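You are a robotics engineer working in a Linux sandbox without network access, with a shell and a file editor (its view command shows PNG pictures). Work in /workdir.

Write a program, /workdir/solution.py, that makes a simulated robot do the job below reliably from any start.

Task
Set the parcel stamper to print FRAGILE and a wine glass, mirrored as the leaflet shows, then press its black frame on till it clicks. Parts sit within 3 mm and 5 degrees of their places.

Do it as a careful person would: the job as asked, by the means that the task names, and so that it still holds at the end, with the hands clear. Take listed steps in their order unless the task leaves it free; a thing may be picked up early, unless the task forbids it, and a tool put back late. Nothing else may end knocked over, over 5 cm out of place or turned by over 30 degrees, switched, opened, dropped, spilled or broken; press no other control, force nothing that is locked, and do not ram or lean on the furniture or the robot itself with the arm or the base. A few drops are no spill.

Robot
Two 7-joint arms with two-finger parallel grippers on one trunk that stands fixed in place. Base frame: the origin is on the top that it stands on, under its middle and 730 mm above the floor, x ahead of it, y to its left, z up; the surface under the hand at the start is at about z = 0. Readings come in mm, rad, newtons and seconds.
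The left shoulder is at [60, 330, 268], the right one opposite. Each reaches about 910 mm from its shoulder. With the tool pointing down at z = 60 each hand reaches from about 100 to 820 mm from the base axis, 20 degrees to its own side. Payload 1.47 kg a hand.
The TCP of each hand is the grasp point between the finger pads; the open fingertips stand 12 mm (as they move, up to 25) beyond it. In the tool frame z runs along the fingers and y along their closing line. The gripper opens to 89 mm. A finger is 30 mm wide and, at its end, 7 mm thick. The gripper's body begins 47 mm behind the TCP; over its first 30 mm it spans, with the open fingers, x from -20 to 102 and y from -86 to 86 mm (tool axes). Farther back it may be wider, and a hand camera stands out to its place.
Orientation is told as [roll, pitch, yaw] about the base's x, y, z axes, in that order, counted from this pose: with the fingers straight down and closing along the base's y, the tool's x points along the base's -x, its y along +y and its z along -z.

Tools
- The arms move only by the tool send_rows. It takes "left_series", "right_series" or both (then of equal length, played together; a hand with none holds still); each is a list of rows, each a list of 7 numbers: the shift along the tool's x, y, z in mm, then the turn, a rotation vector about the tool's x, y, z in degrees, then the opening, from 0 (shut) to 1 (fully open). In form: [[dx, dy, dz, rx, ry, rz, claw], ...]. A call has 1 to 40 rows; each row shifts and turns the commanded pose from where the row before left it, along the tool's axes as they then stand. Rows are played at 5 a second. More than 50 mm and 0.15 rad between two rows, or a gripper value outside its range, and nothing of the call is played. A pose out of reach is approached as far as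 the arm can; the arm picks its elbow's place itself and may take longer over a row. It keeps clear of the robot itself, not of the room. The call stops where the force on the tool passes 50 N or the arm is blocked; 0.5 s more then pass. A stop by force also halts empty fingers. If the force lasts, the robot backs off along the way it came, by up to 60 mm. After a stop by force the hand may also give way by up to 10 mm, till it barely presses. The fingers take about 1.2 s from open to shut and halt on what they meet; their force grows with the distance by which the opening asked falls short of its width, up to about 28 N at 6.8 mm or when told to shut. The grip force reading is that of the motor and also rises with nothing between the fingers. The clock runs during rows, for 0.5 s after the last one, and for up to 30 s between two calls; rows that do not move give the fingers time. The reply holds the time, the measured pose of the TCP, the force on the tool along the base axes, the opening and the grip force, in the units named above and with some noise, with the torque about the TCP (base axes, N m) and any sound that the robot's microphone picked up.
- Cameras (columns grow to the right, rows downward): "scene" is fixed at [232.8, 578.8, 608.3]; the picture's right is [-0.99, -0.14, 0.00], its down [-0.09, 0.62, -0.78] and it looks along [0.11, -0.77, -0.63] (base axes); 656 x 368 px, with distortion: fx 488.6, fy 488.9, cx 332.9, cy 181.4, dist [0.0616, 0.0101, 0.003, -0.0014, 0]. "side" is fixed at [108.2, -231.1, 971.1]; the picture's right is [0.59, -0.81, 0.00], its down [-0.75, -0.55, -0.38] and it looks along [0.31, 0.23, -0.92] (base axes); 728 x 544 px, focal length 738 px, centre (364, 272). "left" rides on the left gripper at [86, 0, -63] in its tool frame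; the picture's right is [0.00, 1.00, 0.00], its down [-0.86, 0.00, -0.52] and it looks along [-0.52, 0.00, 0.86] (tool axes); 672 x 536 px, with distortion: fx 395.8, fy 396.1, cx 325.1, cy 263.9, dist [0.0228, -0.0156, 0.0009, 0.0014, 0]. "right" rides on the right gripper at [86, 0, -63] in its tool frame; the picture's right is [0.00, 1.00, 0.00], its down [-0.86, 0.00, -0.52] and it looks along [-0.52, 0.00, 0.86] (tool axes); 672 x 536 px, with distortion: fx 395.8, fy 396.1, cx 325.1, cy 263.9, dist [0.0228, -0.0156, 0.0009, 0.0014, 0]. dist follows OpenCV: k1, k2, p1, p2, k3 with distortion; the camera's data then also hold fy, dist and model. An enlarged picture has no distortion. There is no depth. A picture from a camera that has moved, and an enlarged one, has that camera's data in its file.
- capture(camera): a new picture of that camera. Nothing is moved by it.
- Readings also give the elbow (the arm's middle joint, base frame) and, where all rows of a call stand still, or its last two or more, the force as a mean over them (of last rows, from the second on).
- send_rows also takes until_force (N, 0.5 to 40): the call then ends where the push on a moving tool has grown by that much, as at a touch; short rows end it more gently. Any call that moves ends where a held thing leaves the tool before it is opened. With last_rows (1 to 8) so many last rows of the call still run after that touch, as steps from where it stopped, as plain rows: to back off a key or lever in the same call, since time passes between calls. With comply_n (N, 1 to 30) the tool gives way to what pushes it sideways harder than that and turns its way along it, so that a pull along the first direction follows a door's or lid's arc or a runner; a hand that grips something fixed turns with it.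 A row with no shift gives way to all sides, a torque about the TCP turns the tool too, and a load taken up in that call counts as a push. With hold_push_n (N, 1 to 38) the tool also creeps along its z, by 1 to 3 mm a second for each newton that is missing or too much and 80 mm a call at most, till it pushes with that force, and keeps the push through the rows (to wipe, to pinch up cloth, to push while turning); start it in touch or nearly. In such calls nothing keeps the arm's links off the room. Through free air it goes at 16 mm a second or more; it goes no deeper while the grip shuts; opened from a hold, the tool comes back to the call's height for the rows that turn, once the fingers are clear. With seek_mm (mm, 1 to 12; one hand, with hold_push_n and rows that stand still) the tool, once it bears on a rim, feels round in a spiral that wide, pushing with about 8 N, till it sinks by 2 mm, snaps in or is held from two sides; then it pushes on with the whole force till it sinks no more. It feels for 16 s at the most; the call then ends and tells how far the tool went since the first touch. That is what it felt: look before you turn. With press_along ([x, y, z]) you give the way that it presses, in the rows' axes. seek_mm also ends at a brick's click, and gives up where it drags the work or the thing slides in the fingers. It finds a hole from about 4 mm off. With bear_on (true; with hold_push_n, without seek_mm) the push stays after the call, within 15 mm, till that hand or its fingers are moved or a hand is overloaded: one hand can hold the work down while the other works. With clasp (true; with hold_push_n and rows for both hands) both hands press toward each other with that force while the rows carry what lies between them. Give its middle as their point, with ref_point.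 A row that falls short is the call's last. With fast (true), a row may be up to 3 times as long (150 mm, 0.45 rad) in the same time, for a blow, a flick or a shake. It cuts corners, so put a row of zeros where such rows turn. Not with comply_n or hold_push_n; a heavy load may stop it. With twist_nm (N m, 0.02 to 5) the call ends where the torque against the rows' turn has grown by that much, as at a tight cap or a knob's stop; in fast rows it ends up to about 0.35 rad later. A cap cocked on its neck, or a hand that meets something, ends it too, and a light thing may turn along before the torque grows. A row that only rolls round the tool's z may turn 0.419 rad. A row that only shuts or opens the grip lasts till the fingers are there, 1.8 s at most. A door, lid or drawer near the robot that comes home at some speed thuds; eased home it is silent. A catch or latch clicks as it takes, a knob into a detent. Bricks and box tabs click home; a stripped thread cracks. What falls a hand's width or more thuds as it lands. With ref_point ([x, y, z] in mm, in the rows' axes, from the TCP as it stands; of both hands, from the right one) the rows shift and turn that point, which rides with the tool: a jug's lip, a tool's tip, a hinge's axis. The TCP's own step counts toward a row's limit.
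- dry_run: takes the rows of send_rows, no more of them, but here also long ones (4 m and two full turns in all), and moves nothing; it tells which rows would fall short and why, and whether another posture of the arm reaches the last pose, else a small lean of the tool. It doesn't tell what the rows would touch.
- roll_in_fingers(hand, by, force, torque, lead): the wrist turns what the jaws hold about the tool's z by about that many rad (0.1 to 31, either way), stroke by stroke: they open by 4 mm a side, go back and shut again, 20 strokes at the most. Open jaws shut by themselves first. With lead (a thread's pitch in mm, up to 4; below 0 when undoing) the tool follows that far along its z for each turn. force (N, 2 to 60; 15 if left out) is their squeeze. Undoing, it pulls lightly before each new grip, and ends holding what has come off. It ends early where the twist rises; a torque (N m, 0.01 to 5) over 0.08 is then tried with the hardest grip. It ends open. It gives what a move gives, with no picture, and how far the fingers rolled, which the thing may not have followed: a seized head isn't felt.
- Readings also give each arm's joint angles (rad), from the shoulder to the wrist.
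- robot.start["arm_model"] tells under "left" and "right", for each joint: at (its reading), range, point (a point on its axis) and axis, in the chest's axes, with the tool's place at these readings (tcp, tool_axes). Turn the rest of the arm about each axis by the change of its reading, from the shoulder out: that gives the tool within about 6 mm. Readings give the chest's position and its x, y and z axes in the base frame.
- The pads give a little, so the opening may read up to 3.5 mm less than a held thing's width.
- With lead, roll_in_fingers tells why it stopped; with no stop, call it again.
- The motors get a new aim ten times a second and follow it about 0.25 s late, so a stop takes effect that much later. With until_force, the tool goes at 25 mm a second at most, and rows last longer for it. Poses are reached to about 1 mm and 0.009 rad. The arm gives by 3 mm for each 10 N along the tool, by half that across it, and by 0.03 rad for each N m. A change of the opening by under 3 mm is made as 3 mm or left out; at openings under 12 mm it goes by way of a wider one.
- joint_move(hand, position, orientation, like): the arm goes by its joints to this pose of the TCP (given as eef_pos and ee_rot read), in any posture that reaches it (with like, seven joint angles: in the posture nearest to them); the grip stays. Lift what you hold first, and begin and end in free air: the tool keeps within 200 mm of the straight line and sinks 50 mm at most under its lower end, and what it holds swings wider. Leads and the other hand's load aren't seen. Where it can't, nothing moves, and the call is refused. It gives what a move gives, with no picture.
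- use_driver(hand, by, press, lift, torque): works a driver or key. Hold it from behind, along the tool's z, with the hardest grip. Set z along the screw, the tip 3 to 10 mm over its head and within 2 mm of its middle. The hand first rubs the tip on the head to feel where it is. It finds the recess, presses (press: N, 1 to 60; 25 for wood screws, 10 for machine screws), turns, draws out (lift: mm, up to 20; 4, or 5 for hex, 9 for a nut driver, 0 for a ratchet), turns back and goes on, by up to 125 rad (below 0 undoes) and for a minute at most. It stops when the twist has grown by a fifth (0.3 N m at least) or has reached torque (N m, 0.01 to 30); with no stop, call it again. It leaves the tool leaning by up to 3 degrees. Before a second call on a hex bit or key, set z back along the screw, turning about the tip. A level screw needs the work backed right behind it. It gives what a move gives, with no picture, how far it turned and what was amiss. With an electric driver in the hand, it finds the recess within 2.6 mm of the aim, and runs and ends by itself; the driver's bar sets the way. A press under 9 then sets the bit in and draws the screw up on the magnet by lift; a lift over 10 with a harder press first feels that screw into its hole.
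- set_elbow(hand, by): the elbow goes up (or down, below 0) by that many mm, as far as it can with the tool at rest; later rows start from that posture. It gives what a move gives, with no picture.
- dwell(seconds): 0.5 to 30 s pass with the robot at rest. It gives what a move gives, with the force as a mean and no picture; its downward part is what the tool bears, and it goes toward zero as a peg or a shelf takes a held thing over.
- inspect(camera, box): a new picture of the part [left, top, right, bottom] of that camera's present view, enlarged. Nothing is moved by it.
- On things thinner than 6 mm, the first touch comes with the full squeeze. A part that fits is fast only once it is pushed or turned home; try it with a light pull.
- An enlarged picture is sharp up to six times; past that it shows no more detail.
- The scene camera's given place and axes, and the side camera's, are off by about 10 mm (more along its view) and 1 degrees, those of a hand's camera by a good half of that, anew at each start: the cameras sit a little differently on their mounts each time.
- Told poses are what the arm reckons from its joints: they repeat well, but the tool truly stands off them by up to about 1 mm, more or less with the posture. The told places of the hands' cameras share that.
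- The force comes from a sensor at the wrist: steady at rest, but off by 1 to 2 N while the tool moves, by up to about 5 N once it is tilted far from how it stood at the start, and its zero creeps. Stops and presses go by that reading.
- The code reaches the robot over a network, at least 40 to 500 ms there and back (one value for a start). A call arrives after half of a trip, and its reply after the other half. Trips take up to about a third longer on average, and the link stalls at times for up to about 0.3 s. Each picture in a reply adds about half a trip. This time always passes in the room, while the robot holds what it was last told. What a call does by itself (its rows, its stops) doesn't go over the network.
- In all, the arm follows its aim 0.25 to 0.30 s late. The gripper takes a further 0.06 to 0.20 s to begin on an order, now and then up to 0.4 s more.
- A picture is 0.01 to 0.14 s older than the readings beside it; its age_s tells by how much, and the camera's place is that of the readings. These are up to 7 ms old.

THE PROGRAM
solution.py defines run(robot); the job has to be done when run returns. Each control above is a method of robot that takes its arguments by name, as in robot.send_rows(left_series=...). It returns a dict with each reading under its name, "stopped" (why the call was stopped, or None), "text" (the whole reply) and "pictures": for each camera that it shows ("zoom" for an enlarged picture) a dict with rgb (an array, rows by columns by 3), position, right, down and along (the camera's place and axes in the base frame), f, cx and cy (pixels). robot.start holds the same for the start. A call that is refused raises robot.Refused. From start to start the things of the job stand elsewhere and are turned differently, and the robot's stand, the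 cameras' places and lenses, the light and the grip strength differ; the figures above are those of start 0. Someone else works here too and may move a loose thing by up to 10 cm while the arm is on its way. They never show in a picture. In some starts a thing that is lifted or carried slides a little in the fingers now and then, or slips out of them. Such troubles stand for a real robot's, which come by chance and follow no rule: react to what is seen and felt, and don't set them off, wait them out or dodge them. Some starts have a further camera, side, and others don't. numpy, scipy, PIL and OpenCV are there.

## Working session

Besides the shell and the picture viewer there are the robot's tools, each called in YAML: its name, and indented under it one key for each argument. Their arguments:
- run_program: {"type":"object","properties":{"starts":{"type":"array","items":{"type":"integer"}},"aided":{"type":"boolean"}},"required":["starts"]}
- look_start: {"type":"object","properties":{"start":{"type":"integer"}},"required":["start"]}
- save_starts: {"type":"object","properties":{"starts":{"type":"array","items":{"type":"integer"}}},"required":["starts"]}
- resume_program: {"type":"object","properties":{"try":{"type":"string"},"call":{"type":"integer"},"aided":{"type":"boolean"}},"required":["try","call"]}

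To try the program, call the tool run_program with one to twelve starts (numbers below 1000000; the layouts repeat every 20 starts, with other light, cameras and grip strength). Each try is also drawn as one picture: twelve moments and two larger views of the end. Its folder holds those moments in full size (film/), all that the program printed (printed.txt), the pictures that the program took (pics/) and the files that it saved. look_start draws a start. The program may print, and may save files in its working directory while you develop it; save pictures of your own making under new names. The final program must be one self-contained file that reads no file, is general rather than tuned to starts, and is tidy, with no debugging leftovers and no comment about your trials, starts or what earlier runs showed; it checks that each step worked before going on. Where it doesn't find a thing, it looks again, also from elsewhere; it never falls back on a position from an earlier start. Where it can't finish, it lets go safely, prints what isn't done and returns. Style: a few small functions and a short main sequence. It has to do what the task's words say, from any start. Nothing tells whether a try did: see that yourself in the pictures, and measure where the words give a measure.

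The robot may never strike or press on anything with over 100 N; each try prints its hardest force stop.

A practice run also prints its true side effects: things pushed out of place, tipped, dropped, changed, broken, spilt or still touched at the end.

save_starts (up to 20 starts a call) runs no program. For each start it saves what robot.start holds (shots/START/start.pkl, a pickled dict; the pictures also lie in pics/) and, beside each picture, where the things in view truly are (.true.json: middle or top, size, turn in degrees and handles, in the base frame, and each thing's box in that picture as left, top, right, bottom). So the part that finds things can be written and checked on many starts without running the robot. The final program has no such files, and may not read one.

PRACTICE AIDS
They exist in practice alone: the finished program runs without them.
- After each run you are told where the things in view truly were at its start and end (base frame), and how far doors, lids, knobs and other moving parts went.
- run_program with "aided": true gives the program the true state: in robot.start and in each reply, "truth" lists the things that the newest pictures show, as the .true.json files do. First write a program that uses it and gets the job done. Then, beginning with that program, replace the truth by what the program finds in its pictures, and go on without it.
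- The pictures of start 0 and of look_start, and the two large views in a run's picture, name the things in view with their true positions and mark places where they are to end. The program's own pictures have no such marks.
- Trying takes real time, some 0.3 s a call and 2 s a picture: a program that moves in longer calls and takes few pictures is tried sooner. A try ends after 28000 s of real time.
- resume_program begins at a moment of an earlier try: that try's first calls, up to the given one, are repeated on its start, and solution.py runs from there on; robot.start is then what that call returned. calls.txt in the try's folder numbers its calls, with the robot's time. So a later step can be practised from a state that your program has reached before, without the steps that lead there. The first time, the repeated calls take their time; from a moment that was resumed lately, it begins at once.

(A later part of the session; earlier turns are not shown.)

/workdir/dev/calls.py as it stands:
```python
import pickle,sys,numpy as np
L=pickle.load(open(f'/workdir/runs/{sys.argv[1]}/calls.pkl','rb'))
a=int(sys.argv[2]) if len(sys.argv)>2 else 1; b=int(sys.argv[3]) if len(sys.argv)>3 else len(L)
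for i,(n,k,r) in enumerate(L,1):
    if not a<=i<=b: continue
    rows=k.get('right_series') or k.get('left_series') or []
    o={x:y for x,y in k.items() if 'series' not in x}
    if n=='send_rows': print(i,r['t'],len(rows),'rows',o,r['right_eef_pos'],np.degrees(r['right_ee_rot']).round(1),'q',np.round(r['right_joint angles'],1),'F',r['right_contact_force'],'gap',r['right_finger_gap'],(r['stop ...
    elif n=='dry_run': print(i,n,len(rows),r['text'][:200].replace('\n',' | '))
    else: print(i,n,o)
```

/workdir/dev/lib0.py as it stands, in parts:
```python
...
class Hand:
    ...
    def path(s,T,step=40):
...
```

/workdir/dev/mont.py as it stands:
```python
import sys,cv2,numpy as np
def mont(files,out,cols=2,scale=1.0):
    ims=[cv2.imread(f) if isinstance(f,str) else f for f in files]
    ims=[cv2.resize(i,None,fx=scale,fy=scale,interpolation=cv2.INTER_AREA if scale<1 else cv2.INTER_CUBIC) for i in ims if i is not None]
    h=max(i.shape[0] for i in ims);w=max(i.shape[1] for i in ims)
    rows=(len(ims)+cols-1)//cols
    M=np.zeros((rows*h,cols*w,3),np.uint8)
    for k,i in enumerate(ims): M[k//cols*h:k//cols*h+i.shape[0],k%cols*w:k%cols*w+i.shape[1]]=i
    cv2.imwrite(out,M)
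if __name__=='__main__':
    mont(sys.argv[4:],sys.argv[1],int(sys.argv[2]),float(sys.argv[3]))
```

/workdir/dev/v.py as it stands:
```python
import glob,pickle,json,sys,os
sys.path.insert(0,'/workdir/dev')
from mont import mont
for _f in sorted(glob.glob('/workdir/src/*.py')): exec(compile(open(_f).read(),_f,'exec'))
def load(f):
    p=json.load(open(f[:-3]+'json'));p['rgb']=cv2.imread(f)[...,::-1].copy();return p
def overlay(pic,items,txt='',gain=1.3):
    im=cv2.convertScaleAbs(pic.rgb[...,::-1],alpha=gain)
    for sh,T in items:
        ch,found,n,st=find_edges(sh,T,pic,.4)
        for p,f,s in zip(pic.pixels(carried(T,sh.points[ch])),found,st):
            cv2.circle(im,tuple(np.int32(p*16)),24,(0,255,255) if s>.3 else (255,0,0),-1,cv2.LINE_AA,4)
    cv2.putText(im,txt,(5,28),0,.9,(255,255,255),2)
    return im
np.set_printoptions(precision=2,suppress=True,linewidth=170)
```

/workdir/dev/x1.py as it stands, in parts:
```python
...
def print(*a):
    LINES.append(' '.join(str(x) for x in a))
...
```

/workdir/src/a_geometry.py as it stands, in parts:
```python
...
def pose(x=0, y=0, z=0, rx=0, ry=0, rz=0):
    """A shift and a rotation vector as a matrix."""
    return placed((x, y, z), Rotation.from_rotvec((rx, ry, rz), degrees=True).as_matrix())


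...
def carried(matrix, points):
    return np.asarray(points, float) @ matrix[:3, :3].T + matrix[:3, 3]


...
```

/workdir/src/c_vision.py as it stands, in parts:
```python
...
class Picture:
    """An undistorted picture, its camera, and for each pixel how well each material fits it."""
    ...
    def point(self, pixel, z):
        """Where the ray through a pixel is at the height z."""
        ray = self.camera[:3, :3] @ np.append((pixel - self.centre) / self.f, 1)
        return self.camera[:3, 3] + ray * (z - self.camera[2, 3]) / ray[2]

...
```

View /workdir/dev/m1.png

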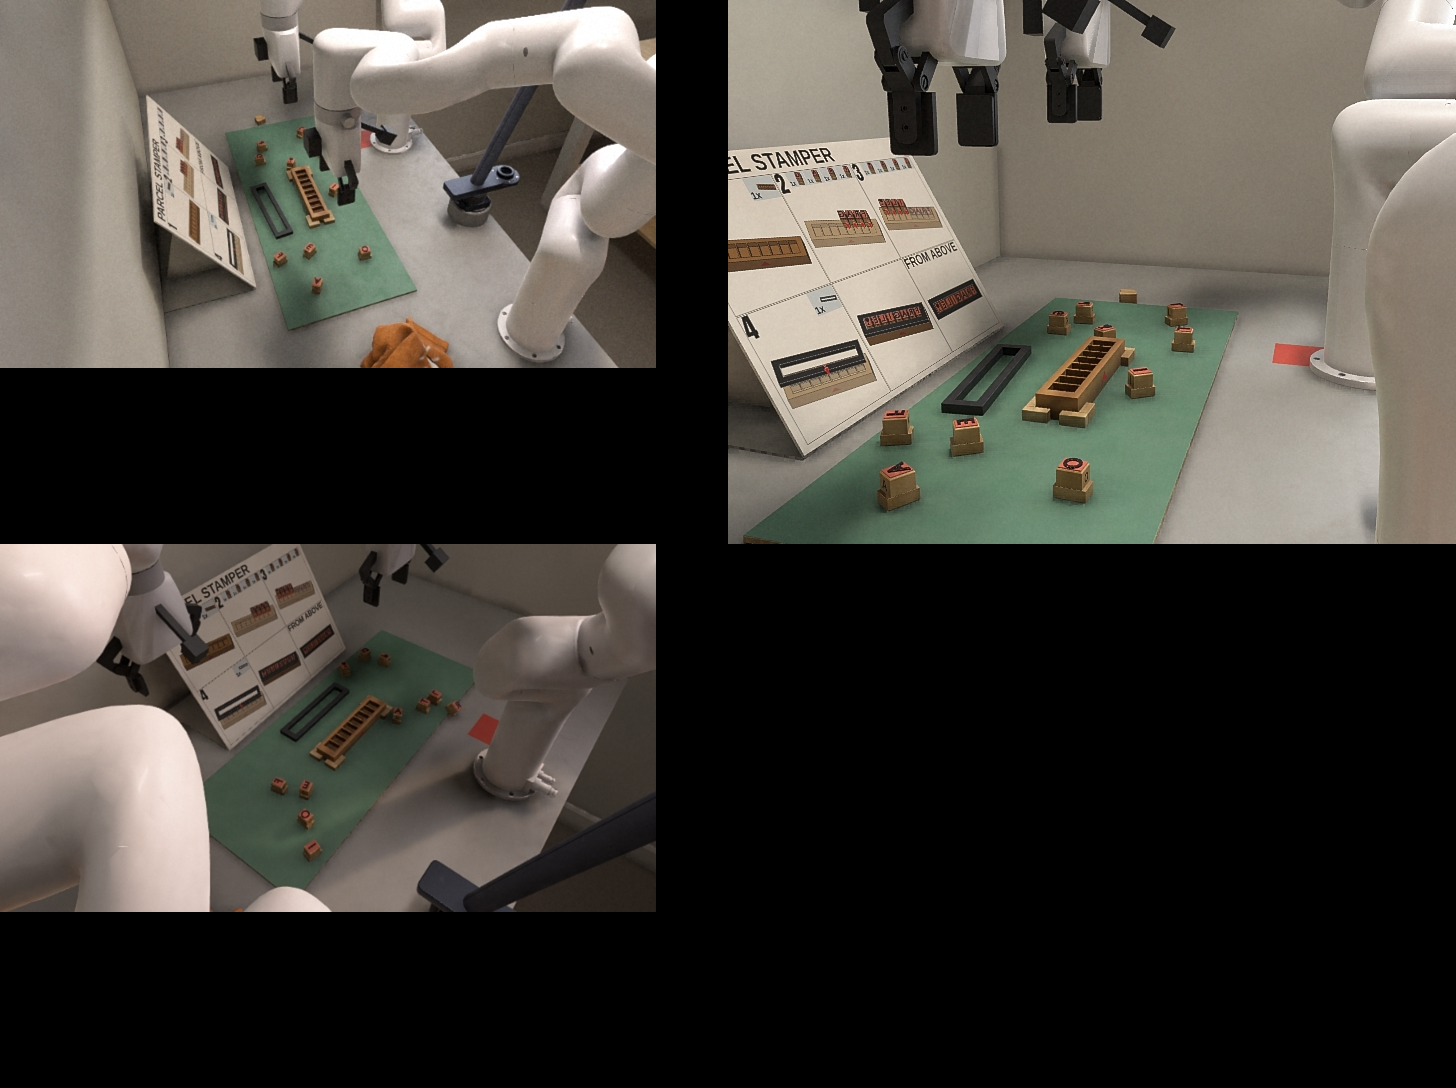

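```bash
cd /workdir; cat > dev/fk.py <<'E'
import sys; sys.path.insert(0,'/workdir/dev')
from v import *
def joints_pts(start,q,side='right'):
    m=start['arm_model'][side]; T=np.eye(4); pts=[]
    for a,p,ax,qq in zip(m['at'],m['point'],m['axis'],q):
        pts.append(carried(T,p)+(0,0,268))
        T=T@pose(*p)@pose(0,0,0,*np.array(ax)*np.degrees(qq-a))@pose(*-np.array(p))
    return np.array(pts+[carried(T,m['tcp'])+(0,0,268)])
if __name__=='__main__':
    st=pickle.load(open('/workdir/shots/5/start.pkl','rb'))
    L=pickle.load(open('/workdir/runs/011_start5/calls.pkl','rb'))
    for i in (65,70,77,78): print(i,joints_pts(st,L[i-1][2]['right_joint angles'])[3:].round())
    p=st['pictures']['side']; P=Picture(p,np.eye(4),np.zeros(2))
    for px in ((282,256),(450,266),(590,276)): print(P.point(np.array(px),0))
    p=st['pictures']['scene']; P=Picture(p,np.eye(4),np.zeros(2))
    for px in ((135,100),(290,78),(170,360),(150,220)): print('scene',P.point(np.array(px),0))
E
python3 dev/fk.py; python3 dev/calls.py 011_start1 137 150 | cut -c1-300; python3 dev/mont.py dev/m1.png 3 0.7 runs/011_start1/ov030.jpg runs/011_start1/ov031.jpg runs/011_start17/ov016.jpg runs/011_start17/ov017.jpg runs/011_start5/ov021.jpg runs/011_start5/ov022.jpg; grep seen runs/011_start17/log.txt
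```

```text
65 [[ 149. -592.  378.]
 [ 429. -780.  280.]
 [ 429. -780.  280.]
 [ 463. -714.  181.]
 [ 423. -595.   99.]]
70 [[  -1. -439.  538.]
 [ 296. -625.  560.]
 [ 296. -625.  560.]
 [ 363. -623.  457.]
 [ 363. -569.  317.]]
77 [[ 148. -593.  376.]
 [ 427. -781.  275.]
 [ 427. -781.  275.]
 [ 461. -713.  178.]
 [ 422. -592.   99.]]
78 [[ 144. -589.  388.]
 [ 426. -780.  303.]
 [ 426. -780.  303.]
 [ 461. -711.  207.]
 [ 422. -591.  127.]]
[ 749.42 -876.8     0.  ]
[ 385.47 -880.08    0.  ]
[ 114.57 -867.76    0.  ]
scene [ 764.06 -827.49    0.  ]
scene [ 245.24 -790.56    0.  ]
scene [751.08 140.89   0.  ]
scene [ 759.02 -251.81    0.  ]
137 dry_run 15 every row is in reach
138 190.0 1 rows {} [477.8, 164.4, 105.4] [  0.   -0.1 -53.5] q [ 1.   0.7 -0.2  1.4  0.2  1.1 -1.4] F [-0.1, 0.4, -0.7] gap 22.1  
139 196.3 28 rows {} [286.3, -67.7, 105.5] [ 0.   0.2 89.6] q [ 1.5 -0.3 -0.7  2.6 -0.3  0.7  2.6] F [0.0, 0.3, -0.6] gap 22.1  
140 inspect {'camera': 'right', 'box': [178, 241, 437, 448]}
141 dry_run 3 every row is in reach
142 198.1 2 rows {} [362.6, -63.0, 104.3] [-0.1  0.  89.7] q [ 1.5 -0.  -0.8  2.5 -0.   0.7  2.3] F [-0.1, 0.3, -0.5] gap 22.1  
143 inspect {'camera': 'right', 'box': [135, 101, 496, 389]}
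144 199.2 1 rows {} [361.4, -61.4, 74.7] [ 0.   0.  90.2] q [ 1.5  0.1 -0.8  2.5  0.1  0.6  2.2] F [-0.3, 0.3, -0.5] gap 22.1  
145 201.9 18 rows {'until_force': 10} [361.7, -61.8, 69.8] [ 0.2  0.1 90.2] q [ 1.5  0.1 -0.8  2.5  0.1  0.6  2.2] F [0.0, 0.2, -0.4] gap 22.1 stopped in row 10 (right hand): the force on the tool changed by as much as was asked; the commanded pose now lies on the row's line, as far along as  
146 219.8 2 rows {'hold_push_n': 10, 'seek_mm': 3} [364.1, -65.5, 59.5] [-0.2 -0.1 90. ] q [ 1.5  0.1 -0.7  2.5  0.2  0.6  2.2] F [-5.4, 4.8, 6.8] gap 22.1  
147 221.8 1 rows {} [364.0, -65.5, 59.5] [-0.3  0.  90. ] q [ 1.5  0.1 -0.7  2.5  0.1  0.6  2.2] F [-0.2, 0.7, -0.3] gap 30.1  
148 222.9 2 rows {} [366.2, -69.4, 96.8] [-0.3 -0.1 89. ] q [ 1.5 -0.  -0.8  2.5 -0.   0.7  2.3] F [0.1, 0.8, -0.6] gap 30.1  
149 224.1 3 rows {} [365.8, -68.4, 189.9] [-0.3 -0.1 89. ] q [ 1.4 -0.2 -0.7  2.3 -0.2  1.   2.4] F [-0.3, 0.3, -0.9] gap 30.1  
150 joint_move {'hand': 'right', 'position': [361.8801584840096, -137.33802784612624, 212.85899829984905], 'orientation': [1.1102230246251565e-16, 0.36651914291880905, -1.5707963267948966], 'like': [np.float64(0.568040026513731), -0.3, 0, 2.4, 0, 0.9, -0.9]}
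   seen ['glass'] q0.90 [ 491. -374.   21.] -119 lean 0 ov 1
   seen ['A'] q0.88 [ 308. -320.   21.] -155 lean 0 ov 2
   seen ['R'] q0.88 [ 220. -417.   20.] -101 lean 25 ov 3
   seen ['T'] q0.90 [ 277. -382.   21.] -87 lean 0 ov 4
   seen ['G'] q0.89 [ 482. -450.   21.] -17 lean 0 ov 5
   seen ['L'] q0.91 [ 270. -419.   21.] 86 lean 0 ov 6
   seen ['P'] q0.88 [ 432. -461.   21.] 94 lean 0 ov 7
   seen ['I'] q0.91 [254.  39.  21.] -14 lean 0 ov 8
   seen ['E'] q0.88 [342. -50.  21.] -164 lean 0 ov 9
   seen ['O'] q0.82 [302.  -1.  21.] -93 lean 0 ov 10
   seen ['F'] q0.89 [387. -25.  21.] -79 lean 0 ov 11
```

View /workdir/dev/m1.png

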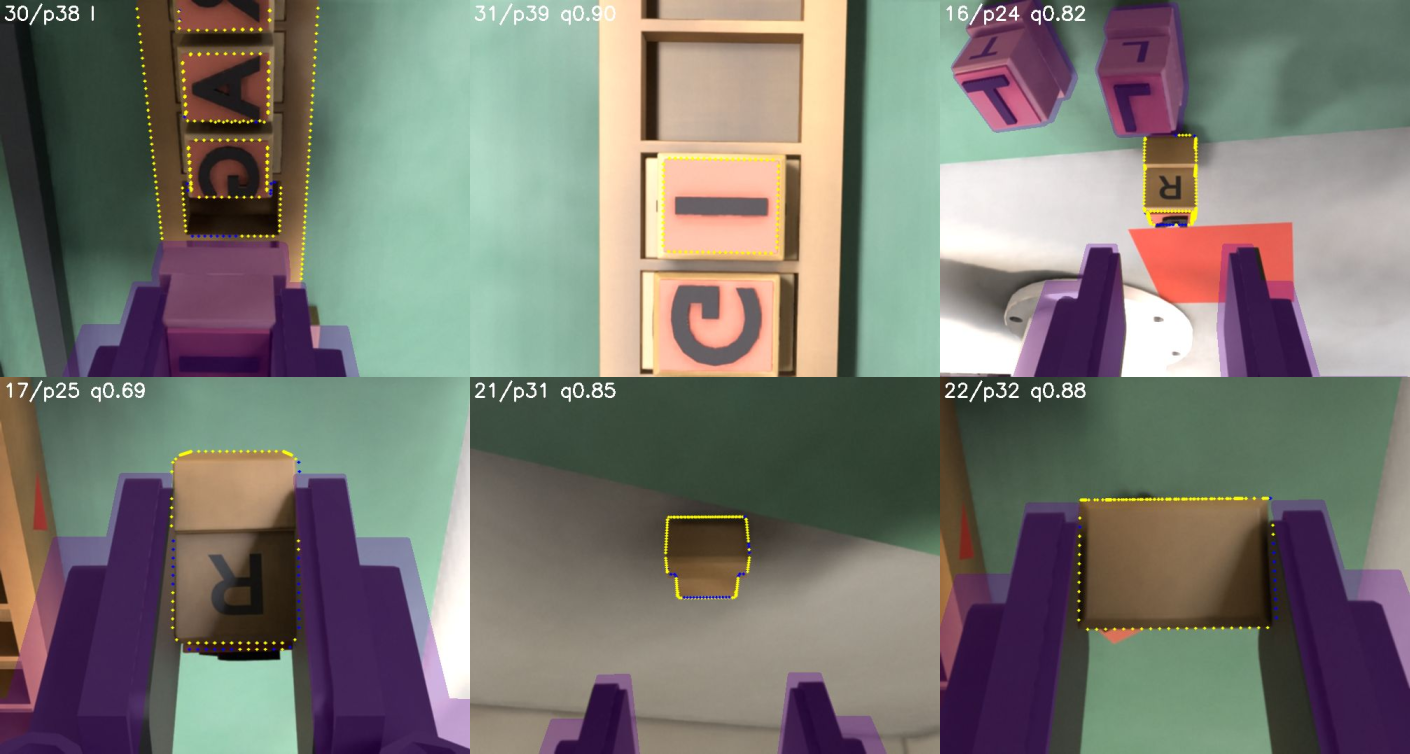

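```bash
cd /workdir
grep -v '^   holder\|^ *[~^]\|File\|^    [a-z]' runs/011_start2/log.txt | sed -n '13,200p' | cut -c1-135 | grep -v 'NOT seated'; for s in 12 19 3 4 6 7 11 14; do echo "== $s"; grep '!!\|FAILED\|seek\|set_down\|pressed\|load False' runs/011_start$s/log.txt | cut -c1-130; done
```

```text
   seen [] q0.42 [282. 229.  20.] ov 12
pick F 0 0 t 56.5 OK gap 21.9 at [428. -32.  77.] wrist -137 call 48 ov 13
   load True q0.68 [ 6.28 -0.   39.58  0.13] was [ 5.5 -0.  41.   0. ] gap 21.9 ov 14
   first [0.44 0.04 0.95] 
pick R 0 1 t 90.9 OK gap 21.9 at [ 236. -441.   76.] wrist -19 call 70 ov 17
   load True q0.65 [-5.4  -0.3  39.84  0.02] was [-5.5 -0.  41.   0. ] gap 21.9 ov 18
   first [ 0.44 -0.05  0.24] stopped in row 19 (right hand): the force on the tool changed by as mu
pick A 0 1 t 118.0 OK gap 21.9 at [251.  92.  77.] wrist -2 call 92 ov 21
   !! call 95 t 120.9 [ 282. -164.  105.] gap 0.0  stopped in row 7 (right hand): the held thing left the tool; the commanded pose is n
   load False q0.85 [-5.5 -0.  41.   0. ] was [-5.5 -0.  41.   0. ] gap 0.0 ov 21
   seen [1] q0.94 [276. -55.  15.] -149 lean 91 ov 23
pick 1 4 15 t 143.8 OK gap 21.9 at [283. -34.  66.] wrist 149 call 112 ov 24
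   load True q0.71 [  2.1   -0.29  41.62 -32.46] was [  1.91  -0.    41.26 -32.  ] gap 21.9 ov 25
   !! call 118 t 153.3 [ 257. -130.  101.] gap 0.0  stopped in row 6 (right hand): the held thing left the tool; the commanded pose is 
set_down 4 [ 257. -130.  101.] lean 147 call 118
   seen [2] q0.77 [ 258. -129.   16.] -149 lean 91 ov 27
pick 2 4 15 t 177.0 OK gap 21.9 at [ 257. -106.   66.] wrist 151 call 135 ov 28
   load True q0.68 [  1.5   -0.47  42.52 -31.99] was [  1.91  -0.    41.26 -32.  ] gap 21.9 ov 29
set_down 4 [ 257. -108.   78.] lean 148 call 146
   seen ['A'] q0.88 [ 258. -151.   21.] -90 lean 0 ov 31
pick A 0 0 t 216.1 OK gap 21.9 at [ 257. -144.   76.] wrist 106 call 163 ov 32
   load True q0.76 [ 5.78  0.17 39.77  0.47] was [ 5.5 -0.  41.   0. ] gap 21.9 ov 33
   first [ 0.93 -0.47 11.22] stopped in row 9 (right hand): the force on the tool changed by as muc
   seek [-1.67 -0.67  0.32] stopped in row 2 (right hand): it sank and bears again, or is held from two sides; the commanded pos
pick G 0 1 t 246.8 OK gap 21.9 at [ 426. -362.   77.] wrist -29 call 186 ov 36
   load True q0.65 [-4.85 -0.63 40.83 -0.28] was [-5.5 -0.  41.   0. ] gap 21.9 ov 37
   first [ 0.23  0.37 10.89] stopped in row 9 (right hand): the force on the tool changed by as muc
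   seek [-0.87 -0.53  0.29] stopped in row 2 (right hand): it sank and bears again, or is held from two sides; the commanded pos
pick I 0 0 t 275.7 OK gap 21.9 at [395. 162.  76.] wrist 103 call 209 ov 40
   load True q0.81 [ 5.92 -0.01 40.18  0.37] was [ 5.5 -0.  41.   0. ] gap 21.9 ov 41
   first [0.01 0.38 0.1 ] 
   seen ['L'] q0.91 [ 298. -229.   21.] 133 lean 0 ov 45
pick L 0 0 t 305.2 FAILED gap 30.0 at [ 302. -233.   97.] wrist -99 call 234 ov 46
   seen ['L'] q0.89 [ 263. -141.   21.] 136 lean 0 ov 48
pick L 0 1 t 324.8 OK gap 21.9 at [ 266. -145.   77.] wrist 67 call 251 ov 49
   load True q0.73 [-5.14 -0.28 39.6  -0.14] was [-5.5 -0.  41.   0. ] gap 21.9 ov 50
   first [ 0.16 -0.04  3.39] stopped in row 19 (right hand): the force on the tool changed by as mu
pick E 0 1 t 356.5 FAILED gap 30.0 at [ 412. -233.   89.] wrist 101 call 273 ov 53
   seen ['E'] q0.85 [ 412. -229.   21.] 91 lean 0 ov 55
pick E 0 0 t 376.0 FAILED gap 30.0 at [ 412. -234.   89.] wrist -72 call 290 ov 56
   seen ['E'] q0.83 [ 412. -229.   21.] 91 lean 0 ov 58
pick E 0 1 t 396.5 FAILED gap 30.0 at [ 412. -233.   89.] wrist 102 call 307 ov 59
   seen ['E'] q0.87 [ 412. -229.   21.] 91 lean 0 ov 61
pick E 0 0 t 416.0 FAILED gap 30.0 at [ 412. -234.   90.] wrist -72 call 324 ov 62
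   seen ['E'] q0.86 [ 412. -228.   21.] 91 lean 0 ov 64
pick E 0 1 t 436.6 FAILED gap 30.0 at [ 411. -233.   89.] wrist 101 call 341 ov 65
   seen ['E'] q0.87 [ 412. -228.   21.] 91 lean 0 ov 67
pick E 0 0 t 457.5 FAILED gap 30.0 at [ 412. -234.   89.] wrist -73 call 358 ov 68
   seen ['E'] q0.86 [ 412. -229.   21.] 91 lean 0 ov 70
pick E 2 5 t 478.3 FAILED gap 30.0 at [ 412. -218.   89.] wrist 104 call 375 ov 71
   seen ['E'] q0.87 [ 412. -229.   21.] 91 lean 0 ov 73
pick E 2 6 t 502.1 OK gap 21.9 at [ 411. -227.   77.] wrist 103 call 392 ov 74
   load True q0.76 [-0.52 -0.38 39.67  0.03] was [-0. -0. 41.  0.] gap 21.9 ov 75
   first [ 0.1   0.29 10.76] stopped in row 11 (right hand): the force on the tool changed by as mu
   seek [-1.4   1.39 10.36] stopped in row 2 (right hand): it sank and bears again, or is held from two sides; the commanded pos
   load True q0.77 [-0.48 -0.54 39.17  0.33] was [-0.52 -0.38 39.67  0.03] gap 21.9 ov 77
   first [ 1.47  0.56 14.83] stopped in row 8 (right hand): the force on the tool changed by as muc
   seek [ 2.37 -0.64 10.73] stopped in row 2 (right hand): it sank and bears again, or is held from two sides; the commanded pos
   load True q0.74 [-0.02 -0.55 39.59  0.3 ] was [-0.48 -0.54 39.17  0.33] gap 21.9 ov 79
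   !! call 420 t 549.2 [ 363. -128.  104.] gap 0.0  stopped in row 2 (right hand): the held thing left the tool; the commanded pose is 
   seen ['E'] q0.82 [ 320. -129.   21.] -90 lean 0 ov 81
pick E 2 8 t 568.7 OK gap 18.0 at [ 308. -129.   75.] wrist 32 call 437 ov 82
   load True q0.74 [12.57  0.33 38.55  0.27] was [12. -0. 40.  0.] gap 18.0 ov 83
set_down 2 [ 272. -138.   86.] lean 180 call 447
   seen ['E'] q0.87 [ 272. -151.   21.] 180 lean 0 ov 85
pick E 2 13 t 601.9 OK gap 18.0 at [ 272. -140.   76.] wrist -47 call 464 ov 86
   load True q0.64 [-12.17  -0.21  39.3   -0.06] was [-12.  -0.  40.  -0.] gap 18.0 ov 87
set_down 2 [ 265. -142.   88.] lean 180 call 474
   seen ['E'] q0.90 [ 258. -150.   21.] 135 lean 0 ov 89
pick E 2 7 t 632.8 OK gap 21.9 at [ 264. -155.   77.] wrist 66 call 491 ov 90
   load True q0.72 [-9.31 -0.49 40.84 -0.68] was [-9. -0. 41.  0.] gap 21.9 ov 91
   first [ 0.02 -0.21 -0.16] 
pick glass 0 1 t 665.2 OK gap 21.9 at [ 487. -399.   76.] wrist 150 call 513 ov 94
   load True q0.72 [-5.2  -0.36 43.27 -0.47] was [-5.5 -0.  41.   0. ] gap 21.9 ov 95
   first [0.26 0.37 0.22] 
pick frame 0.0 0 t 697.5 OK gap 44.1 at [ 462. -182.   62.] wrist -74 call 536 ov 98
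   load True q0.79 [ 1.74 -0.09 29.42  0.63] was [ 0.   -0.   26.53  0.  ] gap 44.1 ov 99
   first [ 0.39  0.2  -0.5 ] 
   !! call 564 t 735.4 [ 363. -180.   68.] gap 21.9 snap 
   pressed 22.2 [ 3.1   0.44 -0.5 ] snap
DONE
== 12
   seek [-0.45  0.43  0.37] stopped in row 2 (right hand): it sank and bears again, or is held from two sides; the commanded pos
set_down 4 [ 206. -188.   78.] lean 147 call 172
   !! call 285 t 373.0 [ 314. -229.   68.] gap 27.4 snap 
   pressed 23.9 [2.72 0.09 0.4 ] snap
   !! call 286 t 374.1 [ 312. -230.  109.] gap 29.5  stopped in row 2 (right hand): the held thing left the tool; the commanded po
== 19
   seek [-0.82 -0.63  1.12] stopped in row 2 (right hand): it sank and bears again, or is held from two sides; the commanded pos
set_down 8 [256. -96.  78.] lean 154 call 150
set_down 4 [256. -90.  77.] lean 147 call 180
   !! call 315 t 444.4 [ 365. -130.   68.] gap 30.0  stopped in row 2 (right hand): the held thing left the tool; the commanded po
   pressed 3.4 [3.31 1.33 0.5 ] 
   !! call 332 t 463.7 [364. -80.  67.] gap 27.6 snap 
   pressed 24.0 [ 2.41 51.13 -0.6 ] snap
   !! call 333 t 464.7 [362. -82. 105.] gap 30.0  stopped in row 2 (right hand): the held thing left the tool; the commanded pose 
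== 3
   seek [-1.38 -0.43  0.57] stopped in row 2 (right hand): it sank and bears again, or is held from two sides; the commanded pos
   seek [-1.83 -0.75 -0.23] stopped in row 2 (right hand): it sank and bears again, or is held from two sides; the commanded pos
   !! call 257 t 356.2 [ 365. -230.   68.] gap 26.8 snap 
   pressed 29.3 [3.55 0.9  0.  ] snap
   !! call 258 t 357.2 [ 361. -231.  105.] gap 29.6  stopped in row 2 (right hand): the held thing left the tool; the commanded po
== 4
   seek [ 0.04 -2.32  0.58] stopped in row 2 (right hand): it sank and bears again, or is held from two sides; the commanded pos
   seek [-0.82 -1.17  0.58] stopped in row 2 (right hand): it sank and bears again, or is held from two sides; the commanded pos
   seek [-1.23 -0.31  0.29] stopped in row 2 (right hand): it sank and bears again, or is held from two sides; the commanded pos
   seek [-0.36 -0.7   1.33] stopped in row 2 (right hand): it sank and bears again, or is held from two sides; the commanded pos
   !! call 265 t 372.8 [ 367. -177.   67.] gap 35.1 snap 
   pressed 43.9 [ 3.9   1.88 -1.4 ] snap
   !! call 266 t 373.9 [ 363. -179.   97.] gap 29.6  stopped in row 2 (right hand): the held thing left the tool; the commanded po
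== 6
   !! call 250 t 372.6 [ 362. -229.   68.] gap 30.8 snap 
   pressed 28.1 [2.74 0.42 0.2 ] snap
   !! call 255 t 379.3 [ 360. -230.  106.] gap 29.9  stopped in row 2 (right hand): the held thing left the tool; the commanded po
== 7
   seek [-0.64 -0.93  0.64] stopped in row 2 (right hand): it sank and bears again, or is held from two sides; the commanded pos
set_down 0 [ 257. -121.   86.] lean 178 call 124
   seek [-1.53 -0.8  -0.21] stopped in row 2 (right hand): it sank and bears again, or is held from two sides; the commanded pos
   seek [-0.68  0.6   1.73] stopped in row 2 (right hand): it sank and bears again, or is held from two sides; the commanded pos
   !! call 283 t 407.9 [ 365. -130.   68.] gap 27.3 snap 
   pressed 25.7 [2.76 0.64 0.2 ] snap
   !! call 284 t 408.9 [ 362. -132.  106.] gap 29.6  stopped in row 2 (right hand): the held thing left the tool; the commanded po
== 11
   seek [0.44 1.83 2.28] stopped in row 2 (right hand): it sank and bears again, or is held from two sides; the commanded pos
   seek [-1.66 -0.34  0.49] stopped in row 2 (right hand): it sank and bears again, or is held from two sides; the commanded pos
   seek [-0.19  0.65  0.78] stopped in row 2 (right hand): it sank and bears again, or is held from two sides; the commanded pos
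   !! call 253 t 376.2 [ 365. -181.   68.] gap 30.8 snap 
   pressed 20.8 [ 2.94 -0.32  0.2 ] snap
== 14
pick R 0 0 t 106.6 FAILED gap 30.8 at [ 308. -327.   87.] wrist 17 call 70 ov 16
   seek [-0.27 -1.16 -0.11] stopped in row 2 (right hand): it sank and bears again, or is held from two sides; the commanded pos
   seek [ 0.1  -0.88  1.06] stopped in row 2 (right hand): it sank and bears again, or is held from two sides; the commanded pos
   seek [-1.78  0.55  1.42] stopped in row 2 (right hand): it sank and bears again, or is held from two sides; the commanded pos
   !! call 272 t 447.3 [ 365. -131.   67.] gap 30.8 snap 
   pressed 22.5 [ 2.19  0.21 -0.6 ] snap
```

```bash
cd /workdir; python3 dev/calls.py 011_start2 268 273 | cut -c1-260;  python3 dev/calls.py 011_start2 287 289 | cut -c1-260; python3 dev/calls.py 011_start2 388 392 | cut -c1-260; python3 dev/calls.py 011_start2 395 421 | grep rows | cut -c1-220; for a in "4 255 267" "19 308 333" "2 556 567"; do set -- $a; echo; python3 dev/calls.py 011_start$1 $2 $3 | grep rows | sed 's/q \[[^]]*\]//' | cut -c1-150; done;  python3 dev/mont.py dev/m1.png 3 0.7 runs/011_start2/ov053.jpg runs/011_start2/ov056.jpg runs/011_start2/ov074.jpg runs/011_start2/ov075.jpg runs/011_start2/ov076.jpg runs/011_start2/ov080.jpg
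```

```text
268 350.0 24 rows {} [412.7, -234.4, 97.7] [-0.1 -0.1 90.8] q [-0.2 -0.1  0.5  2.6  0.1  0.7  1.7] F [0.4, 0.6, -0.2] gap 30.0  
269 inspect {'camera': 'right', 'box': [129, 103, 542, 432]}
270 351.1 1 rows {} [412.4, -232.7, 87.5] [ 0.  -0.1 90.3] q [-0.2 -0.1  0.5  2.6  0.1  0.6  1.8] F [0.2, 0.0, -0.8] gap 30.0  
271 354.8 14 rows {'until_force': 6} [412.4, -232.6, 48.8] [ 0.  -0.1 90.3] q [-0.2  0.   0.5  2.6 -0.   0.5  1.8] F [0.4, 0.1, -0.6] gap 30.0 stopped in row 14 (right hand): the force on the tool changed by as much as was asked; the commanded pose now lies on
272 355.6 1 rows {} [412.4, -232.5, 48.9] [ 0.  -0.1 90.3] q [-0.2  0.   0.5  2.6 -0.   0.5  1.8] F [0.6, 0.4, -1.0] gap 30.0  
273 356.5 1 rows {} [412.2, -232.9, 89.1] [-0.1 -0.1 90.3] q [-0.2 -0.1  0.5  2.6  0.1  0.6  1.8] F [0.5, 0.6, -0.7] gap 30.0  
287 370.5 1 rows {} [411.7, -234.2, 86.9] [  0.1  -0.2 -89.5] q [ 0.6 -0.1 -0.4  2.6 -0.1  0.6 -1.3] F [0.0, 0.2, -1.0] gap 30.0  
288 374.1 14 rows {'until_force': 6} [411.8, -234.3, 49.0] [  0.1  -0.2 -89.5] q [ 0.7  0.  -0.4  2.6  0.   0.5 -1.3] F [0.4, 0.4, -0.1] gap 30.0 stopped in row 14 (right hand): the force on the tool changed by as much as was asked; the commanded pose now lies
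289 374.9 1 rows {} [411.7, -234.4, 49.0] [  0.1  -0.2 -89.5] q [ 0.7  0.  -0.4  2.6  0.   0.5 -1.3] F [0.6, 0.5, -0.5] gap 30.0  
388 inspect {'camera': 'right', 'box': [124, 88, 545, 424]}
389 496.2 1 rows {} [412.1, -227.8, 87.1] [ 0.1  0.1 90.6] q [-0.2 -0.1  0.5  2.6  0.1  0.6  1.8] F [0.3, 0.0, -0.9] gap 30.0  
390 499.7 14 rows {'until_force': 6} [412.4, -227.8, 46.1] [ 0.1  0.1 90.6] q [-0.2  0.   0.5  2.6 -0.   0.5  1.9] F [0.6, -0.1, -0.7] gap 30.0  
391 501.1 1 rows {} [412.4, -227.8, 46.1] [ 0.1  0.1 90.6] q [-0.2  0.   0.5  2.6 -0.   0.5  1.9] F [0.0, 0.2, -0.8] gap 21.9  
392 502.1 1 rows {} [411.4, -227.2, 76.6] [ 0.   0.1 90.6] q [-0.2 -0.1  0.5  2.6  0.1  0.6  1.8] F [0.4, -0.1, -1.0] gap 21.9  
395 508.5 24 rows {} [286.6, -127.4, 105.8] [  0.3   0.  -90.2] q [ 0.5 -0.4  0.2  2.8  0.1  0.7 -0.9] F [-0.1, 0.0, -0.7] gap 21.9  
398 510.2 2 rows {} [362.7, -127.9, 104.4] [  0.2   0.1 -89.7] q [ 0.4 -0.1  0.1  2.6  0.   0.7 -1. ] F [0.3, 0.1, -0.9] gap 21.9  
400 511.2 1 rows {} [362.2, -127.7, 75.8] [ -0.1   0.2 -90.2] q [ 0.4 -0.1  0.1  2.6  0.   0.6 -1. ] F [0.3, -0.1, -0.7] gap 21.9  
401 514.0 19 rows {'until_force': 10} [361.7, -127.7, 70.4] [ -0.3  -0.1 -90.2] q [ 0.4 -0.1  0.1  2.6  0.   0.6 -1. ] F [-0.1, 0.0, 0.2] gap 21.9 stopped in row 11 (right hand): the force on the tool changed by as much 
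402 521.6 2 rows {'hold_push_n': 10, 'seek_mm': 3} [360.2, -126.6, 70.0] [  1.1  -0.1 -90.6] q [ 0.4 -0.1  0.2  2.6 -0.   0.6 -1. ] F [0.6, -0.3, 0.5] gap 21.9 stopped in row 2 (right hand): it sank and bears again, or i
403 522.5 1 rows {} [359.9, -126.5, 99.7] [  1.   -0.1 -90.6] q [ 0.4 -0.1  0.2  2.6  0.   0.7 -1. ] F [0.2, 0.2, -1.1] gap 21.9  
405 523.4 1 rows {} [359.9, -126.9, 105.3] [  1.   -0.1 -90.6] q [ 0.4 -0.2  0.2  2.6  0.   0.7 -1. ] F [0.2, -0.2, -1.2] gap 21.9  
406 524.5 2 rows {} [287.1, -128.1, 103.8] [  0.   -0.1 -89.9] q [ 0.5 -0.4  0.2  2.8  0.1  0.7 -0.9] F [0.5, -0.2, -1.1] gap 21.9  
409 526.7 2 rows {} [361.7, -127.9, 103.8] [  0.    0.4 -89.8] q [ 0.5 -0.1  0.1  2.6  0.   0.7 -1. ] F [0.0, 0.1, -1.1] gap 21.9  
411 528.6 1 rows {} [362.0, -127.0, 75.9] [  0.2   0.4 -90.3] q [ 0.4 -0.1  0.1  2.6  0.   0.6 -1. ] F [0.1, -0.2, -1.1] gap 21.9  
412 530.8 19 rows {'until_force': 10} [362.9, -126.5, 74.1] [  0.1   0.4 -90.3] q [ 0.4 -0.1  0.1  2.6  0.   0.6 -1. ] F [0.2, 0.0, 0.1] gap 21.9 stopped in row 8 (right hand): the force on the tool changed by as much as
413 544.6 2 rows {'hold_push_n': 10, 'seek_mm': 3} [363.8, -127.7, 70.0] [ -1.4  -0.4 -89.8] q [ 0.4 -0.   0.1  2.6  0.   0.6 -1. ] F [-0.6, -0.3, 1.2] gap 21.9 stopped in row 2 (right hand): it sank and bears again, or 
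414 545.5 1 rows {} [363.6, -127.4, 99.3] [ -1.4  -0.4 -89.8] q [ 0.4 -0.1  0.1  2.6  0.   0.7 -1. ] F [0.2, -0.1, -1.0] gap 21.9  
416 546.4 1 rows {} [363.9, -126.8, 103.8] [ -1.3  -0.3 -89.8] q [ 0.4 -0.1  0.1  2.6  0.   0.7 -1. ] F [0.1, -0.1, -1.2] gap 21.9  
417 547.5 2 rows {} [287.4, -128.4, 104.2] [ -0.1  -0.2 -89.9] q [ 0.5 -0.4  0.2  2.8  0.1  0.7 -0.9] F [0.1, -0.3, -1.0] gap 21.9  
420 549.2 2 rows {} [362.6, -127.5, 104.4] [ -0.1   0.4 -89.9] q [ 0.4 -0.1  0.1  2.6  0.   0.7 -1. ] F [-0.1, -0.2, -0.8] gap 0.0 stopped in row 2 (right hand): the held thing left the tool; the commanded pose is now th
421 550.5 3 rows {} [362.3, -127.7, 190.0] [  0.1   0.4 -89.9] q [ 0.4 -0.3  0.1  2.5  0.1  1.  -1. ] F [0.2, -0.3, -1.3] gap 0.0  

255 359.8 2 rows {} [364.5, -178.4, 69.0] [ -0.1   0.  -90. ]  F [-3.5, -1.9, 14.6] gap 30.7  
256 361.5 2 rows {} [364.6, -177.6, 68.2] [  0.    0.  -89.7]  F [-3.3, -3.0, 17.5] gap 33.1  
257 363.4 2 rows {} [364.0, -177.6, 69.0] [ -0.1   0.  -89.7]  F [-6.8, -4.5, 23.5] gap 24.4  
258 365.0 2 rows {} [365.3, -177.1, 69.1] [  0.    0.  -89.7]  F [-5.1, -3.6, 24.9] gap 27.5  
259 366.0 2 rows {} [365.5, -177.0, 69.0] [ -0.1   0.  -89.7]  F [-5.6, -4.0, 27.4] gap 28.1  
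260 367.1 2 rows {} [365.8, -176.9, 69.0] [ -0.1   0.  -89.7]  F [-6.3, -4.5, 29.8] gap 28.1  
261 368.1 2 rows {} [366.1, -176.8, 68.7] [ -0.2   0.  -89.7]  F [-7.1, -5.0, 32.3] gap 28.4  
262 369.2 2 rows {} [366.3, -176.7, 68.6] [ -0.1   0.1 -89.7]  F [-7.9, -4.5, 36.5] gap 28.7  
263 370.2 2 rows {} [366.6, -176.6, 68.5] [ -0.2   0.  -89.7]  F [-8.9, -4.9, 39.0] gap 28.7  
264 371.2 2 rows {} [366.8, -176.6, 68.5] [ -0.3   0.  -89.7]  F [-9.8, -5.3, 41.5] gap 29.3  
265 372.8 2 rows {} [366.8, -176.9, 66.6] [ -0.1   0.1 -89.8]  F [-10.0, -6.1, 43.9] gap 35.1  snap
266 373.9 2 rows {} [362.7, -178.6, 97.0] [ -0.1  -0.2 -89.8]  F [-0.4, -0.3, 0.0] gap 29.6 stopped in row 2 (right hand): the held thing left the too
267 375.1 3 rows {} [362.4, -178.8, 190.1] [  0.   -0.2 -89.8]  F [-0.3, -0.2, -0.1] gap 29.6  

308 434.1 2 rows {} [362.4, -131.5, 68.6] [ -0.1   0.  -89.9]  F [-0.5, 0.0, 2.6] gap 30.0  
309 435.2 2 rows {} [362.6, -131.0, 68.5] [ -0.1   0.  -89.9]  F [-0.8, -0.3, 4.6] gap 30.0  
310 436.3 2 rows {} [362.7, -130.8, 68.4] [  0.    0.  -89.9]  F [-0.7, -0.7, 8.5] gap 30.0  
311 437.5 2 rows {} [362.9, -130.6, 68.3] [ -0.1   0.  -89.9]  F [-1.4, -1.4, 10.9] gap 30.4  
312 438.6 2 rows {} [363.1, -130.6, 68.3] [ -0.2   0.  -89.9]  F [-3.0, -2.8, 15.7] gap 30.8  
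313 440.4 2 rows {} [364.4, -130.1, 67.8] [ -0.2   0.  -89.8]  F [-2.4, -2.9, 16.7] gap 32.5  
314 442.0 2 rows {} [364.1, -129.8, 67.6] [  0.1   0.  -89.9]  F [-4.4, -2.4, 19.4] gap 32.9  
315 444.4 2 rows {} [365.1, -129.6, 68.5] [  0.   0. -90.]  F [-0.6, -0.4, 3.4] gap 30.0 stopped in row 2 (right hand): the held thing left the tool; 
316 445.6 2 rows {} [364.6, -130.0, 118.2] [  0.3   0.1 -90. ]  F [0.0, 0.3, -0.1] gap 30.0  
318 446.9 2 rows {} [361.3, -79.8, 89.4] [  0.   -0.2 -89.8]  F [0.1, 0.3, -0.1] gap 30.0  
319 447.8 1 rows {} [361.6, -80.7, 73.9] [  0.    0.  -89.8]  F [-0.1, 0.3, 0.1] gap 30.0  
320 449.0 2 rows {} [361.6, -81.1, 72.9] [  0.1   0.2 -89.8]  F [0.1, 0.2, 0.0] gap 30.0  
321 450.1 2 rows {} [361.5, -80.9, 70.6] [  0.    0.1 -89.8]  F [0.0, 0.3, 0.0] gap 30.0  
322 451.2 2 rows {} [361.4, -81.0, 69.7] [  0.    0.2 -89.8]  F [0.1, 0.2, 0.0] gap 30.0  
323 452.3 2 rows {} [361.5, -81.1, 68.8] [  0.1   0.2 -89.8]  F [0.0, 0.4, 0.3] gap 30.0  
324 453.5 2 rows {} [361.8, -80.9, 68.6] [  0.    0.1 -89.9]  F [-1.2, -0.7, 4.6] gap 30.0  
325 454.6 2 rows {} [362.1, -80.8, 68.4] [  0.   0. -90.]  F [-2.3, -1.4, 7.1] gap 30.0  
326 455.7 2 rows {} [362.3, -80.8, 68.3] [  0.   0. -90.]  F [-2.4, -0.5, 8.8] gap 30.4  
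327 456.9 2 rows {} [362.4, -80.6, 68.2] [  0.    0.  -90.1]  F [-2.4, -2.2, 12.7] gap 30.4  
328 458.0 2 rows {} [362.7, -80.4, 67.9] [  0.   -0.1 -90.1]  F [-2.8, -2.5, 14.1] gap 30.4  
329 459.1 2 rows {} [363.0, -80.2, 67.8] [  0.   -0.1 -90.1]  F [-4.0, -3.4, 17.2] gap 30.8  
330 460.9 2 rows {} [364.2, -79.8, 67.4] [  0.   -0.2 -90.1]  F [-2.5, -3.8, 19.5] gap 31.9  
331 462.6 2 rows {} [364.3, -79.4, 67.9] [  0.3  -0.2 -89.9]  F [-2.9, -2.8, 21.3] gap 27.2  
332 463.7 2 rows {} [364.2, -79.8, 67.4] [  0.1  -0.1 -89.9]  F [-4.0, -5.0, 24.0] gap 27.6  snap
333 464.7 2 rows {} [361.5, -81.7, 105.0] [  0.   -0.1 -89.8]  F [0.0, 0.2, -0.1] gap 30.0 stopped in row 2 (right hand): the held thing left the tool

556 726.0 2 rows {} [362.1, -180.6, 73.0] [  0.1   0.1 -90. ]  F [0.0, -0.7, -1.4] gap 30.0  
557 727.0 2 rows {} [361.9, -180.8, 71.0] [  0.1   0.1 -90. ]  F [0.0, -0.8, -1.2] gap 30.0  
558 728.0 2 rows {} [362.1, -180.5, 69.9] [  0.1   0.1 -90. ]  F [0.1, -0.8, -1.1] gap 30.0  
559 729.1 2 rows {} [361.8, -180.4, 69.1] [  0.1   0.1 -90. ]  F [0.2, -0.8, -0.7] gap 30.0  
560 730.1 2 rows {} [362.2, -180.3, 69.0] [  0.   0. -90.]  F [-1.2, -1.6, 4.0] gap 30.0  
561 731.2 2 rows {} [362.5, -180.4, 68.9] [  0.   0. -90.]  F [-2.3, -2.4, 6.8] gap 30.3  
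562 732.2 2 rows {} [362.5, -180.3, 68.8] [  0.    0.  -90.1]  F [-2.0, -2.7, 8.7] gap 30.3  
563 733.2 2 rows {} [362.8, -180.1, 68.6] [  0.    0.1 -90.1]  F [-3.2, -4.1, 13.2] gap 30.9  
564 735.4 2 rows {} [363.0, -179.9, 68.1] [  0.   0. -90.]  F [-5.2, -4.3, 16.7] gap 21.9  snap
565 737.0 2 rows {} [364.2, -179.8, 68.1] [  0.1   0.1 -90. ]  F [-2.5, -3.0, 16.9] gap 24.9  
566 738.6 2 rows {} [364.5, -179.7, 68.1] [  0.2   0.1 -90. ]  F [-2.8, -3.2, 19.1] gap 25.5  
567 740.2 2 rows {} [364.9, -179.7, 67.5] [  0.    0.1 -90. ]  F [-3.7, -3.9, 22.2] gap 27.9  
```

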